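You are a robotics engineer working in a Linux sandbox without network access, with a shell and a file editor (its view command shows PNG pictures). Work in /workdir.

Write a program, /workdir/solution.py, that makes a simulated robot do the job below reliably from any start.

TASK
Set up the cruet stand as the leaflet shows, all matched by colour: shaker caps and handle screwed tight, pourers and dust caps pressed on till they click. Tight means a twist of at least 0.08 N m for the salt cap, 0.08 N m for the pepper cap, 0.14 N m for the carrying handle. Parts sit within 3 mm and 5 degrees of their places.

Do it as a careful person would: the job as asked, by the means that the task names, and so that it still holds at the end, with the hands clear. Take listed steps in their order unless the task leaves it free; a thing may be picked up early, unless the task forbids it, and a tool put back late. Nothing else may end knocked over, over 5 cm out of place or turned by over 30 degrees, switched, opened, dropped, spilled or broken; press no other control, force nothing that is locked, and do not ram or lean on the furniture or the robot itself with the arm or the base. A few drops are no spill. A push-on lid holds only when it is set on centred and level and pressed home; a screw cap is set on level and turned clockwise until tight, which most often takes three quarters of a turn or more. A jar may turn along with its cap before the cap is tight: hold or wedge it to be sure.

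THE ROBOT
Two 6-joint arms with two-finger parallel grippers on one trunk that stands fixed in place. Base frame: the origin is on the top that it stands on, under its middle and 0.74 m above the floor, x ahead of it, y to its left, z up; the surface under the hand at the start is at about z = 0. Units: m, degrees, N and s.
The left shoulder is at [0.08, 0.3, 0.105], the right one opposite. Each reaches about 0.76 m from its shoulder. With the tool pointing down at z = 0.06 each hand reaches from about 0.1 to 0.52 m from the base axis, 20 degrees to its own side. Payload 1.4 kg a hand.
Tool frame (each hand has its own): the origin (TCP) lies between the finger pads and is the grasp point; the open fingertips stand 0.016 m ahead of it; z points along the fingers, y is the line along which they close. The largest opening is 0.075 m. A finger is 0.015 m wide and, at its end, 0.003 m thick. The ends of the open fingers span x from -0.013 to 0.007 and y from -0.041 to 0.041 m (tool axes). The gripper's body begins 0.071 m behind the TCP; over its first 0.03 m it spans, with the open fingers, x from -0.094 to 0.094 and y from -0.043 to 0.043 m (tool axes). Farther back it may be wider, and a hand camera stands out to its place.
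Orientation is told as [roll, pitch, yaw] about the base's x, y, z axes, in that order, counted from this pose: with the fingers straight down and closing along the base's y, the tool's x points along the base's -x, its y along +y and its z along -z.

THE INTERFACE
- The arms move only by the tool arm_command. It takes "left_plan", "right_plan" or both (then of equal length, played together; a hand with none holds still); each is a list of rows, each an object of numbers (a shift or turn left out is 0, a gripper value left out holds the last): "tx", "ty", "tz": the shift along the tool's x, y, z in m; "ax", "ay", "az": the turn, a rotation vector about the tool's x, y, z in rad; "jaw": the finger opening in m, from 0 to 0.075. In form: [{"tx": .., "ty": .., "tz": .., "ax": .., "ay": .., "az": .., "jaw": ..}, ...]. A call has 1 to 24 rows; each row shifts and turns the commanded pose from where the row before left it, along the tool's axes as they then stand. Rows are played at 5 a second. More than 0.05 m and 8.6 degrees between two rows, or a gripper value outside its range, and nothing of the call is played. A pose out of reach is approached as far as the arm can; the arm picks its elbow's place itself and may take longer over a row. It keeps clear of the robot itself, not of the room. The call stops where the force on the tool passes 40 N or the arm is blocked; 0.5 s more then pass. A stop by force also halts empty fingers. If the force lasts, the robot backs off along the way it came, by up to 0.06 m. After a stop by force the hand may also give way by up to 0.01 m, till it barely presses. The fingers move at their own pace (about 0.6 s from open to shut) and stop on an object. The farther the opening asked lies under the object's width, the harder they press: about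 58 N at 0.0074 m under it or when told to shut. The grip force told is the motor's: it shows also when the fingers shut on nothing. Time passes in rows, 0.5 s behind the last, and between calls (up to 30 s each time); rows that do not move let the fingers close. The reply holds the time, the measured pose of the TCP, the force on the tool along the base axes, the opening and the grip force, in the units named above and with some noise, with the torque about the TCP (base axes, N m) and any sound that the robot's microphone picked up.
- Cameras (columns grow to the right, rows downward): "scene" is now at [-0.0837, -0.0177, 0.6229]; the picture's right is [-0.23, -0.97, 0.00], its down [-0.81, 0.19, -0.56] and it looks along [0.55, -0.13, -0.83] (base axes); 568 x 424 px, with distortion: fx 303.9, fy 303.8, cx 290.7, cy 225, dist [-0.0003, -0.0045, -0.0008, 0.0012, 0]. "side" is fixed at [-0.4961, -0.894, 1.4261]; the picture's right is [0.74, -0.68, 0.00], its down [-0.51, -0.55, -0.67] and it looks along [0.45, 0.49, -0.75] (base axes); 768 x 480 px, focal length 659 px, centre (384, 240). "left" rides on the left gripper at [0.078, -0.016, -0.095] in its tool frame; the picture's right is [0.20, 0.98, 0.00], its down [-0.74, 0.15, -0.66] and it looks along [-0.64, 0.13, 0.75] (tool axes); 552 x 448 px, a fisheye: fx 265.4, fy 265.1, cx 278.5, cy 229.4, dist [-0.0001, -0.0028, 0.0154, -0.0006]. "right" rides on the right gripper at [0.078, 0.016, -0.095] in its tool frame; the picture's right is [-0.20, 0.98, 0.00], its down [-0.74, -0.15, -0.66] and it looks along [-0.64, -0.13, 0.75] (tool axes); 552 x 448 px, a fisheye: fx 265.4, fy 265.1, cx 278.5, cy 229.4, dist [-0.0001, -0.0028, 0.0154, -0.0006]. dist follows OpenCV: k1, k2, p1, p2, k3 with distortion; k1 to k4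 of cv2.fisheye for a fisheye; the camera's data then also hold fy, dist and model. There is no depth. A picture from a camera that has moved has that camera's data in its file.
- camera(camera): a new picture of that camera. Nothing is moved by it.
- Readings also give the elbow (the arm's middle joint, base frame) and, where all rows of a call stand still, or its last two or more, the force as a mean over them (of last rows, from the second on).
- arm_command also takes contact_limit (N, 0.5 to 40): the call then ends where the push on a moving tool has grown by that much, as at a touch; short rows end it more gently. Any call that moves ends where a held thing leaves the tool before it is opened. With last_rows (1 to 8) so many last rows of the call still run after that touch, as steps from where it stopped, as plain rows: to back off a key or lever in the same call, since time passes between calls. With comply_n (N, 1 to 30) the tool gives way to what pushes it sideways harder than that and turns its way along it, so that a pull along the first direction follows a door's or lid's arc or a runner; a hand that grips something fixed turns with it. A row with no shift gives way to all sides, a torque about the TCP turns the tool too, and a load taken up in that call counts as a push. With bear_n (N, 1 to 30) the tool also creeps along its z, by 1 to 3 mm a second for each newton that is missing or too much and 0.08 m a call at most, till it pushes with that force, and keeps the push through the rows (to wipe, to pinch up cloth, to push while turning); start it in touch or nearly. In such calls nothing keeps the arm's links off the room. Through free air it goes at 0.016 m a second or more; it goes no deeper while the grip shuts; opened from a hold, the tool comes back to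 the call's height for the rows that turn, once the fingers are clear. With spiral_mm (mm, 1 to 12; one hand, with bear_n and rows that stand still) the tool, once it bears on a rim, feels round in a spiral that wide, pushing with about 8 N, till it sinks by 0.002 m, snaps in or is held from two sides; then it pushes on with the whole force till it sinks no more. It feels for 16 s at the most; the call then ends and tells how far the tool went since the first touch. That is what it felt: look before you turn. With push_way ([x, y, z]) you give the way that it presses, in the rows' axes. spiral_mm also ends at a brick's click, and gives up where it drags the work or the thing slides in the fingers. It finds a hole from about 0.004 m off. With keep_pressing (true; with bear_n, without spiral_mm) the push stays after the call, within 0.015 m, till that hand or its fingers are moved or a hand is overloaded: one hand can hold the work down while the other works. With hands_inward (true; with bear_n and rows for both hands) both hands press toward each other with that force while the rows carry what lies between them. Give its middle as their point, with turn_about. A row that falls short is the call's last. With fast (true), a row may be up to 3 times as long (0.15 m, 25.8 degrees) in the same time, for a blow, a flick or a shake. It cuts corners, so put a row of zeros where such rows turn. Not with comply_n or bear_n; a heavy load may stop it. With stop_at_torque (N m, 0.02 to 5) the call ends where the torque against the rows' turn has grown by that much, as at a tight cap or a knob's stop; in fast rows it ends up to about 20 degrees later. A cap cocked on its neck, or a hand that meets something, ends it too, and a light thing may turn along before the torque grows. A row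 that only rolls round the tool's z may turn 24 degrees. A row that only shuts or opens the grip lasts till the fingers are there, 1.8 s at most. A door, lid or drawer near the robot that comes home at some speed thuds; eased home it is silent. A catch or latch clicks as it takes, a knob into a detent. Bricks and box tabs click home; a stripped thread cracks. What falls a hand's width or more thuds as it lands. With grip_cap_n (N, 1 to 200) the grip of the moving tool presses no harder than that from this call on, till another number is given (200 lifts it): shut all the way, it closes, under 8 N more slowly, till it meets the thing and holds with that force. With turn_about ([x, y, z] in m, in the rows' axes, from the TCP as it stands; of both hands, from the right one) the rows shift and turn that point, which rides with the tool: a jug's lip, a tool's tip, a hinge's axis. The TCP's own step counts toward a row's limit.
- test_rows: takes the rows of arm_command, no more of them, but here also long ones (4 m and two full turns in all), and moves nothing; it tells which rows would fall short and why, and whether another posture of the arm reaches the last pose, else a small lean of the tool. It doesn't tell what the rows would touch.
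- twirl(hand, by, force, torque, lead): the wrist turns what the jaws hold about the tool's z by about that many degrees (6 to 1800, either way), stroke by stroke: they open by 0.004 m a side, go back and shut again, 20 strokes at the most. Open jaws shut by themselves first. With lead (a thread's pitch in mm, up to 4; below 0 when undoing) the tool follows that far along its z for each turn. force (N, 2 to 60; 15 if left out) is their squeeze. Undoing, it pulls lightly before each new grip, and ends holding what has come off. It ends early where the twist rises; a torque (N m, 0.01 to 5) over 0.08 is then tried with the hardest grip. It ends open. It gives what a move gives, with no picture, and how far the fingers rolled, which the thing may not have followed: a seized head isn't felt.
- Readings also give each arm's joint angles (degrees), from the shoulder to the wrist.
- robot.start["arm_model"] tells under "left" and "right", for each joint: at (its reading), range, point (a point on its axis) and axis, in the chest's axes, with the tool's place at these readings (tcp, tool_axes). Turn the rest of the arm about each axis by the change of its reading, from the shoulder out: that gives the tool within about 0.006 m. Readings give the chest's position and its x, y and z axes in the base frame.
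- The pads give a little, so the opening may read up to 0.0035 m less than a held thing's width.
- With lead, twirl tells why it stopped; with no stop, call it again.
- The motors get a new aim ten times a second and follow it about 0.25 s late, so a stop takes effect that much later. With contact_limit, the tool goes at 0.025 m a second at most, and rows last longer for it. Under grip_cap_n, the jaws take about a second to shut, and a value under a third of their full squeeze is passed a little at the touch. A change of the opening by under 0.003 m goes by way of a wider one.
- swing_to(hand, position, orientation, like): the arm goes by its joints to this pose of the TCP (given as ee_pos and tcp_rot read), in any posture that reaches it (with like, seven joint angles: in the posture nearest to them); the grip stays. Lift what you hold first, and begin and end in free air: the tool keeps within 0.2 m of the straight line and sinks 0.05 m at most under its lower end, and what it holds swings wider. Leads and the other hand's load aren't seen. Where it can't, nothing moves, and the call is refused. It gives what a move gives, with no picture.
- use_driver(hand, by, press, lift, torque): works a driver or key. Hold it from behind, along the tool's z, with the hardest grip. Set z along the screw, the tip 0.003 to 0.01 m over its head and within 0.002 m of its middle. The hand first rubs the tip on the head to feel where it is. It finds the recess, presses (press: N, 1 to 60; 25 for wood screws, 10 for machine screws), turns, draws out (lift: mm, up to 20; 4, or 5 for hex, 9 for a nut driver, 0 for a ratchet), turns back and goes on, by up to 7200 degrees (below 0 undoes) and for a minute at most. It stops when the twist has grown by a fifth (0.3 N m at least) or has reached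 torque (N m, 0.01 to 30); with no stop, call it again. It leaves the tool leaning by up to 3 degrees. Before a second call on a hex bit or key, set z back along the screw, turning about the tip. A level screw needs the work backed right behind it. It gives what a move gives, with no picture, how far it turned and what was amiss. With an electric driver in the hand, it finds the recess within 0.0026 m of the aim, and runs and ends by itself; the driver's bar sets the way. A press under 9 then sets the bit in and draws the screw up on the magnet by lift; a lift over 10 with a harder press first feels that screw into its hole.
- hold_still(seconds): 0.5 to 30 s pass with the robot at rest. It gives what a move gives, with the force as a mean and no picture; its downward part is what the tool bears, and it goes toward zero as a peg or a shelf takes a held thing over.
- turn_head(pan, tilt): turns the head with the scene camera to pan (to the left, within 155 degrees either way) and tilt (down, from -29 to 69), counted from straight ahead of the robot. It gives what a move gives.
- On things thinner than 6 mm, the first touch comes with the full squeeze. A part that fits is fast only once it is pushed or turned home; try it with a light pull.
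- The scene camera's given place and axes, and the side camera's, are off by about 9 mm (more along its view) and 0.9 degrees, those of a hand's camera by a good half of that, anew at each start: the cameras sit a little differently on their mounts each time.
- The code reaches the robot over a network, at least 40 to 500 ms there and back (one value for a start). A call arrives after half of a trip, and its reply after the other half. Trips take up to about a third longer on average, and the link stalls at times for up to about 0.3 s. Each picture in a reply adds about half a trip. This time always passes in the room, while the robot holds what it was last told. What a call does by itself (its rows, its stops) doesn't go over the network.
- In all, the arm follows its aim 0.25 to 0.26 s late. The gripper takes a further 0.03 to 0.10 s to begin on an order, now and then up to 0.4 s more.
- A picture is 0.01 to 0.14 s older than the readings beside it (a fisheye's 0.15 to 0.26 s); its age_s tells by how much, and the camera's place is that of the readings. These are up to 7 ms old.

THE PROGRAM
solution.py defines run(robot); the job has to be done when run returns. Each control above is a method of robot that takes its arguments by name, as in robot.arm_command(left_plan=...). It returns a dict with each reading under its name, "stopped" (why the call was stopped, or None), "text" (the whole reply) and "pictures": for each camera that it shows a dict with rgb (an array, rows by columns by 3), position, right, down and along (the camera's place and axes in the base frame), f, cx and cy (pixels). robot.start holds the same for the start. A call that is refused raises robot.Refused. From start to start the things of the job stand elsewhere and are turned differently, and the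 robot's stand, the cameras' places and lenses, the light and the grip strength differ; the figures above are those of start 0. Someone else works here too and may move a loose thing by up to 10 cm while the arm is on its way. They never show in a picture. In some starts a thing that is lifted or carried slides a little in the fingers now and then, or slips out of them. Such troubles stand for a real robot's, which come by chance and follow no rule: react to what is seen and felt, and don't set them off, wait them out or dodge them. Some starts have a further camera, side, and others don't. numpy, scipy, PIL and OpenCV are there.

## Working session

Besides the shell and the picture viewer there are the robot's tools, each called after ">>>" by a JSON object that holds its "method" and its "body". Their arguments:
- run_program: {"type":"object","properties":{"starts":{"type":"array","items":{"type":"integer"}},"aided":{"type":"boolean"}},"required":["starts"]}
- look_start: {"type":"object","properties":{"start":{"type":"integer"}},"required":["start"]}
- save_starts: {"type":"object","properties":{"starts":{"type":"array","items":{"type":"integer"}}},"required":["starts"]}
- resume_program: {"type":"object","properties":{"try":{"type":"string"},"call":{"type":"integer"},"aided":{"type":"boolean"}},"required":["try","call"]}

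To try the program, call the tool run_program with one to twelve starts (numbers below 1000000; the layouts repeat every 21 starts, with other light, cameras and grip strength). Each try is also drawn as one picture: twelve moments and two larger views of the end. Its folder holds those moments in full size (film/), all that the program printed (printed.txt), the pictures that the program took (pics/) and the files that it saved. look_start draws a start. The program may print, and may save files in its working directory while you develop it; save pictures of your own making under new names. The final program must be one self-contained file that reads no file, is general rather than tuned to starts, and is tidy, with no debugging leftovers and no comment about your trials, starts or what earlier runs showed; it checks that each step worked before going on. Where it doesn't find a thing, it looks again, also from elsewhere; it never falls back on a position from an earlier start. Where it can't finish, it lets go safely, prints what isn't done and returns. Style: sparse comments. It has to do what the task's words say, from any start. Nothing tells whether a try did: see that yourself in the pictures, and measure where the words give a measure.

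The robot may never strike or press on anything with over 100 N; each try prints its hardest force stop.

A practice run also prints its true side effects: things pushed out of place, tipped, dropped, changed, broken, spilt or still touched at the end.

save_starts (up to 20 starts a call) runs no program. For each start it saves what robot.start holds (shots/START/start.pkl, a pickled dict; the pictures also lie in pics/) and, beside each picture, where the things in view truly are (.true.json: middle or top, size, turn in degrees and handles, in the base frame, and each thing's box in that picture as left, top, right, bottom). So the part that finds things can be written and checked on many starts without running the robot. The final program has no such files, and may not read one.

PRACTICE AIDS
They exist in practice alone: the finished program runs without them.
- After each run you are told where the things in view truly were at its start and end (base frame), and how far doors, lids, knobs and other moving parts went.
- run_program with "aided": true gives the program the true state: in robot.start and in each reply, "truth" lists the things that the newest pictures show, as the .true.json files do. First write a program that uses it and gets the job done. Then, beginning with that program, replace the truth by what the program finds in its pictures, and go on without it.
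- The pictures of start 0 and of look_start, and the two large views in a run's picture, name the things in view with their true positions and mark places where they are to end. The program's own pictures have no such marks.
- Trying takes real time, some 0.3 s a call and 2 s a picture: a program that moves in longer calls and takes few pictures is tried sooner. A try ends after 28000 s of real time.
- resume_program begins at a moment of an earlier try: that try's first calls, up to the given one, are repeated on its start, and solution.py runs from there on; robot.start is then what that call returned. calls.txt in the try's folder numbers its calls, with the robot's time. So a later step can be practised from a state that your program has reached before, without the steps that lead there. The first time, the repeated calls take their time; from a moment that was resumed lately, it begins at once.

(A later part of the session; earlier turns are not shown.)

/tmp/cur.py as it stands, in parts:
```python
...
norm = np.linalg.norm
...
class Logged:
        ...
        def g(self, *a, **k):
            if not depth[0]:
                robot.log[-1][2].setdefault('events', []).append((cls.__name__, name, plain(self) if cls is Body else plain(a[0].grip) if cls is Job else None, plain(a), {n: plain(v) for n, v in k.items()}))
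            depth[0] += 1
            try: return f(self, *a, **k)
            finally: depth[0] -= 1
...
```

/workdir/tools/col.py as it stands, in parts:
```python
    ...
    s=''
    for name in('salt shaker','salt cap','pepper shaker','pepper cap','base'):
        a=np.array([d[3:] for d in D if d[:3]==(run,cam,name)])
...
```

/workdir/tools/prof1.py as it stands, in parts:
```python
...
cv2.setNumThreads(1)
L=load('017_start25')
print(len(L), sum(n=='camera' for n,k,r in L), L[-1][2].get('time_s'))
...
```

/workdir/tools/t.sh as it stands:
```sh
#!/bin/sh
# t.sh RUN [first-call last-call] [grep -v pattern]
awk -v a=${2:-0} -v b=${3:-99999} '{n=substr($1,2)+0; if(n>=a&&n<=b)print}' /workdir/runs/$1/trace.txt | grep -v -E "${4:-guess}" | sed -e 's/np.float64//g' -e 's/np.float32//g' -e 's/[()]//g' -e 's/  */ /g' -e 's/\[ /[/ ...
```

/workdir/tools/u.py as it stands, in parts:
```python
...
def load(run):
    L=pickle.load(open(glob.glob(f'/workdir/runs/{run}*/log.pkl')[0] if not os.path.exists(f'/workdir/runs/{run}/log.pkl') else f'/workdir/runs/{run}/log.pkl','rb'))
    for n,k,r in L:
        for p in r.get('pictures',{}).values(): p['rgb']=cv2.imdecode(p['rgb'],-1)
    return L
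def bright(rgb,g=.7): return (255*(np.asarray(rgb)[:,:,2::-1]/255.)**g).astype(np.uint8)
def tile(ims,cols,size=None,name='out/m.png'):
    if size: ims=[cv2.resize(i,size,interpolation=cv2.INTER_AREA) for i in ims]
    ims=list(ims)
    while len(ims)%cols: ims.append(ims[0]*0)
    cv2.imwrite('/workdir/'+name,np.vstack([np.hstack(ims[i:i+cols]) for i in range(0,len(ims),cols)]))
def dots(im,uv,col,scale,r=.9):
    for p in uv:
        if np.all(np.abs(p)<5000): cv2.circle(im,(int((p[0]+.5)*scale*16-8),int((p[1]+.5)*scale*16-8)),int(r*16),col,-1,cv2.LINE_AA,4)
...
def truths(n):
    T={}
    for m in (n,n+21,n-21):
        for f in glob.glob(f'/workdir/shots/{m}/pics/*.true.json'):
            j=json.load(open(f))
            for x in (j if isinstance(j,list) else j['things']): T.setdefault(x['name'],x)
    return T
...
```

View /workdir/out/m.png

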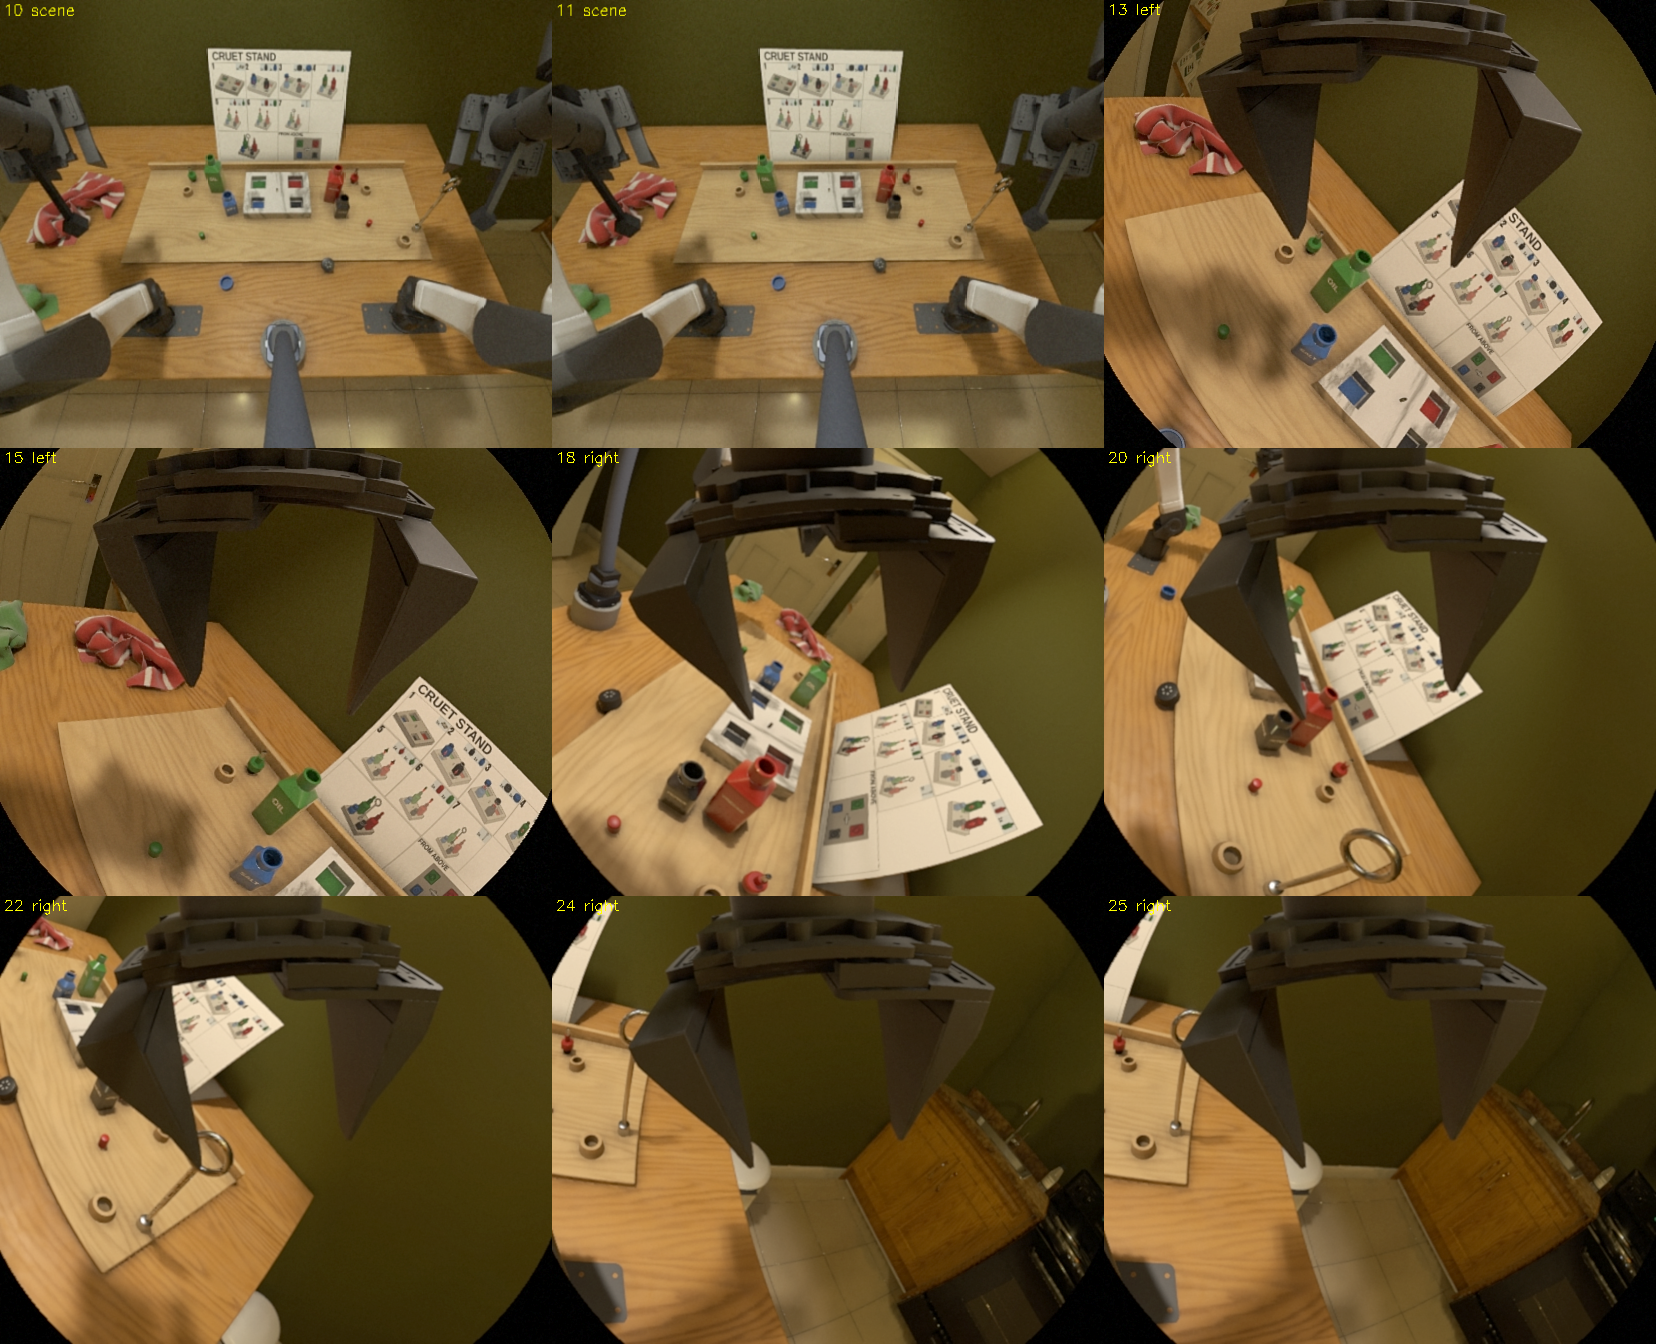

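```bash
cd /workdir/tools; ./t.sh 017_start34 100 400 'guess|hold|turn|entry|reach' | grep -n -E "==|pick|sees (salt|pepper) cap" | head -14 | cut -c1-100 | tr '\n' ';'; python3 - <<'E'
from u import *
ims=[]
for run,name in (('017_start34','salt cap'),('017_start34','pepper cap'),('017_start25','salt cap'),('017_start25','pepper cap')):
    L=load(run); got=[]; t0=None
    for i,(n,k,r) in enumerate(L[:330]):
        t=[x for x in r.get('truth',[]) if x['name']==name]
        if t and t0 is None: t0=t[0]['centre']
        if t and np.linalg.norm(np.subtract(t[0]['centre'],t0))>.003: break
        m=[o for o in r.get('overlay',[]) if o[0]==name and o[4]>.7]
        if m:
            uv=m[0][1]; c=(uv.min(0)+uv.max(0))/2; h=np.ptp(uv,axis=0).max()*.8
            im=bright(r['pictures'][k['camera']]['rgb']); s=100/h
            im=cv2.warpAffine(im,np.array([[s,0,(h-c[0])*s],[0,s,(h-c[1])*s]]),(200,200),flags=cv2.INTER_CUBIC)
            cv2.putText(im,f"{i} {h/.8:.0f}px",(3,14),0,.5,(0,255,255),1); got.append((h,im))
    got.sort(key=lambda g:g[0]); ims+=[got[int(j)][1] for j in np.linspace(0,len(got)-1,6)]
tile(ims,6)
E
```

```text
16:[150 264s] == pepper shaker ;17:[150 264s] pick right 30 34.0 ;33:[189 331s] == salt cap ;34:[189 331s] pick right -135 8.0 ;35:[194 346s] sees salt cap [0.78, 0.82, 0.75, 0.81, 1.0, 0.63] ;36:[198 352s] sees salt cap [0.73, 0.88, 1.0] ;37:[200 355s] sees salt cap [0.72, 0.88, 1.0] ;38:[202 358s] sees salt cap [0.69, 0.88, 1.0] ;40:[205 362s] sees salt cap [0.85, 0.89, 0.68] ;41:[209 376s] sees salt cap [0.84, 0.75, 0.65] ;42:[215 383s] sees salt cap [0.73, 0.84, 1.0, 0.73, 0.9, 1.0] ;43:[215 383s] pick right 75 8.0 ;44:[220 395s] sees salt cap [0.69, 0.95, 1.0, 0.77, 0.87, 1.0] ;45:[223 399s] sees salt cap [0.54, 0.87, 1.0] ;
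```

View /workdir/out/m.png

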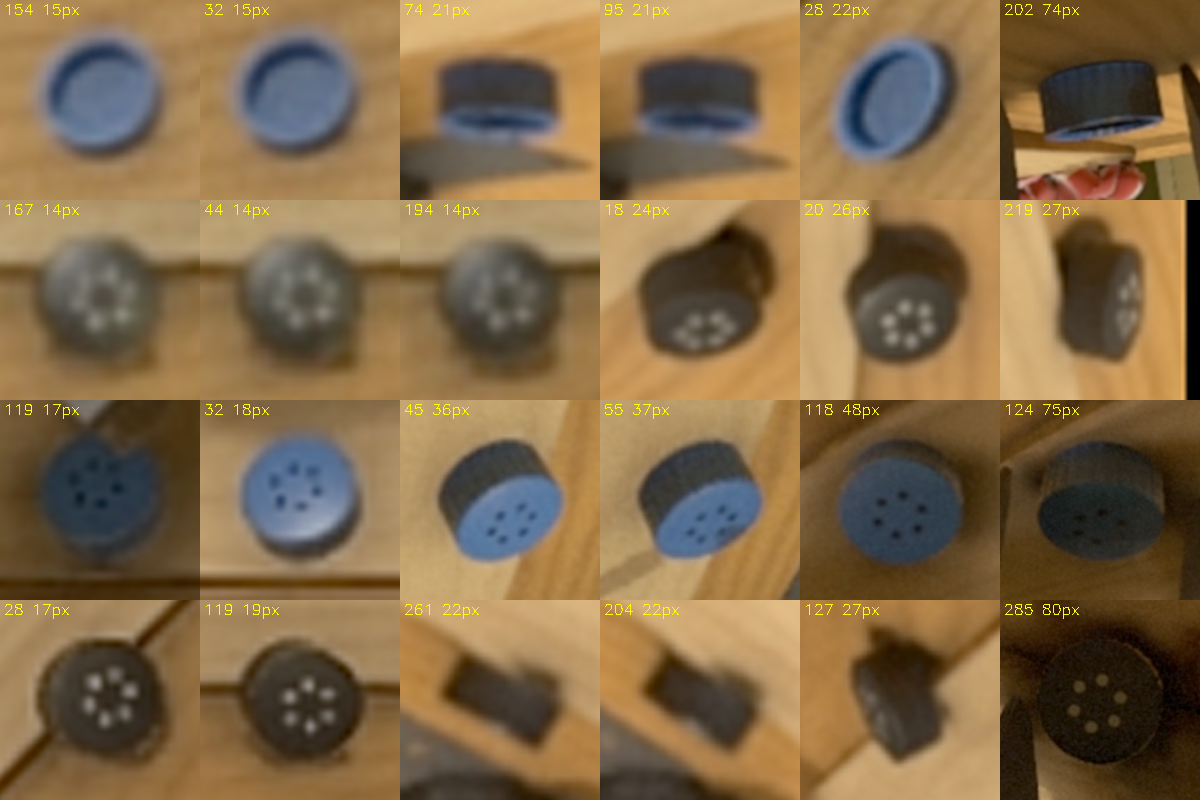

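```bash
cd /workdir/tools; python3 - <<'E'
from u import *
for n in (3,17,0): print(truths(n)['vinegar pourer'])
for n in (2,6,11,1): print(truths(n)['carrying handle'])
for n in (4,13): print(truths(n)['pepper cap'],truths(n)['cruet board']['centre'])
L=load('017_start38'); ims=[]
name='vinegar pourer'; got=[]
for i,(n,k,r) in enumerate(L[:640]):
    t=[x for x in r.get('truth',[]) if x['name']==name]
    if t and t[0]['centre'][2]>.06: break
    m=[o for o in r.get('overlay',[]) if o[0]==name and o[4]>.5]
    if m:
        uv=m[0][1]; c=(uv.min(0)+uv.max(0))/2; h=np.ptp(uv,axis=0).max()*1.0
        im=bright(r['pictures'][k['camera']]['rgb']); s=150/h; M=np.array([[s,0,(h-c[0])*s],[0,s,(h-c[1])*s]])
        im=cv2.warpAffine(im,M,(300,300),flags=cv2.INTER_CUBIC); dots(im,uv@M[:,:2].T+M[:,2],(0,255,255),1); got.append((h,im[::-1,::-1] if k['camera']!='scene' else im))
got.sort(key=lambda g:g[0]); ims+=[got[int(j)][1] for j in np.linspace(0,len(got)-1,3)]+[got[-2][1]]
tile(ims,4)
E
grep -h "hold changed" ../runs/017*/trace.txt | python3 -c "
import sys,re
for l in sys.stdin:
    v=[float(x) for x in re.search(r'changed \[(.*?)\]',l).group(1).split()]
    if sum(x*x for x in v)>36: print(l.strip())"
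```

```text
{'name': 'vinegar pourer', 'centre': [0.427, -0.373, 0.041], 'size': [0.026, 0.026, 0.054], 'yaw': -90.0, 'tilt': 0, 'foot_top_z': [0.014, 0.068], 'box': [441, 382, 456, 400]}
{'name': 'vinegar pourer', 'centre': [0.427, -0.173, 0.041], 'size': [0.026, 0.026, 0.054], 'yaw': -90.0, 'tilt': 0, 'foot_top_z': [0.014, 0.068], 'box': [271, 158, 283, 177]}
{'name': 'vinegar pourer', 'centre': [0.484, -0.353, 0.039], 'size': [0.026, 0.026, 0.054], 'yaw': -62.0, 'tilt': 0, 'foot_top_z': [0.012, 0.066], 'box': [511, 283, 522, 298]}
{'name': 'carrying handle', 'centre': [0.183, -0.59, 0.006], 'size': [0.052, 0.02, 0.202], 'yaw': -180.0, 'tilt': 93, 'foot_top_z': [-0.015, 0.027], 'box': [576, 166, 632, 204]}
{'name': 'carrying handle', 'centre': [0.077, -0.432, 0.007], 'size': [0.052, 0.02, 0.202], 'yaw': 94.0, 'tilt': 92, 'foot_top_z': [-0.006, 0.021], 'box': [142, 373, 265, 436]}
{'name': 'carrying handle', 'centre': [0.097, -0.443, 0.007], 'size': [0.052, 0.02, 0.202], 'yaw': -85.0, 'tilt': 92, 'foot_top_z': [-0.006, 0.021], 'box': [567, 232, 628, 335]}
{'name': 'carrying handle', 'centre': [0.25, -0.378, 0.113], 'size': [0.052, 0.02, 0.202], 'yaw': -55.0, 'tilt': 0, 'foot_top_z': [0.012, 0.214], 'box': [489, 350, 523, 433]}
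{'name': 'pepper cap', 'centre': [0.145, -0.212, 0.017], 'size': [0.035, 0.035, 0.016], 'yaw': 118.0, 'tilt': 37, 'foot_top_z': [-0.004, 0.038]} [0.317, -0.038, 0.019]
{'name': 'pepper cap', 'centre': [0.189, -0.124, 0.015], 'size': [0.035, 0.035, 0.016], 'yaw': -133.0, 'tilt': 25, 'foot_top_z': [-0.003, 0.033], 'box': [385, 328, 403, 348]} [0.367, 0.012, 0.019]
[752 1340s]    hold changed [-1.5 -0.5  5.8] 5.0
[645 1120s]    hold changed [ 3.7 -0.5 -5.4] 4.6
[745 1312s]    hold changed [ 8.8  0.5 -1.9] 2.3
[121 237s]    hold changed [ 5.8 -1.2  1.3] 4.8
```

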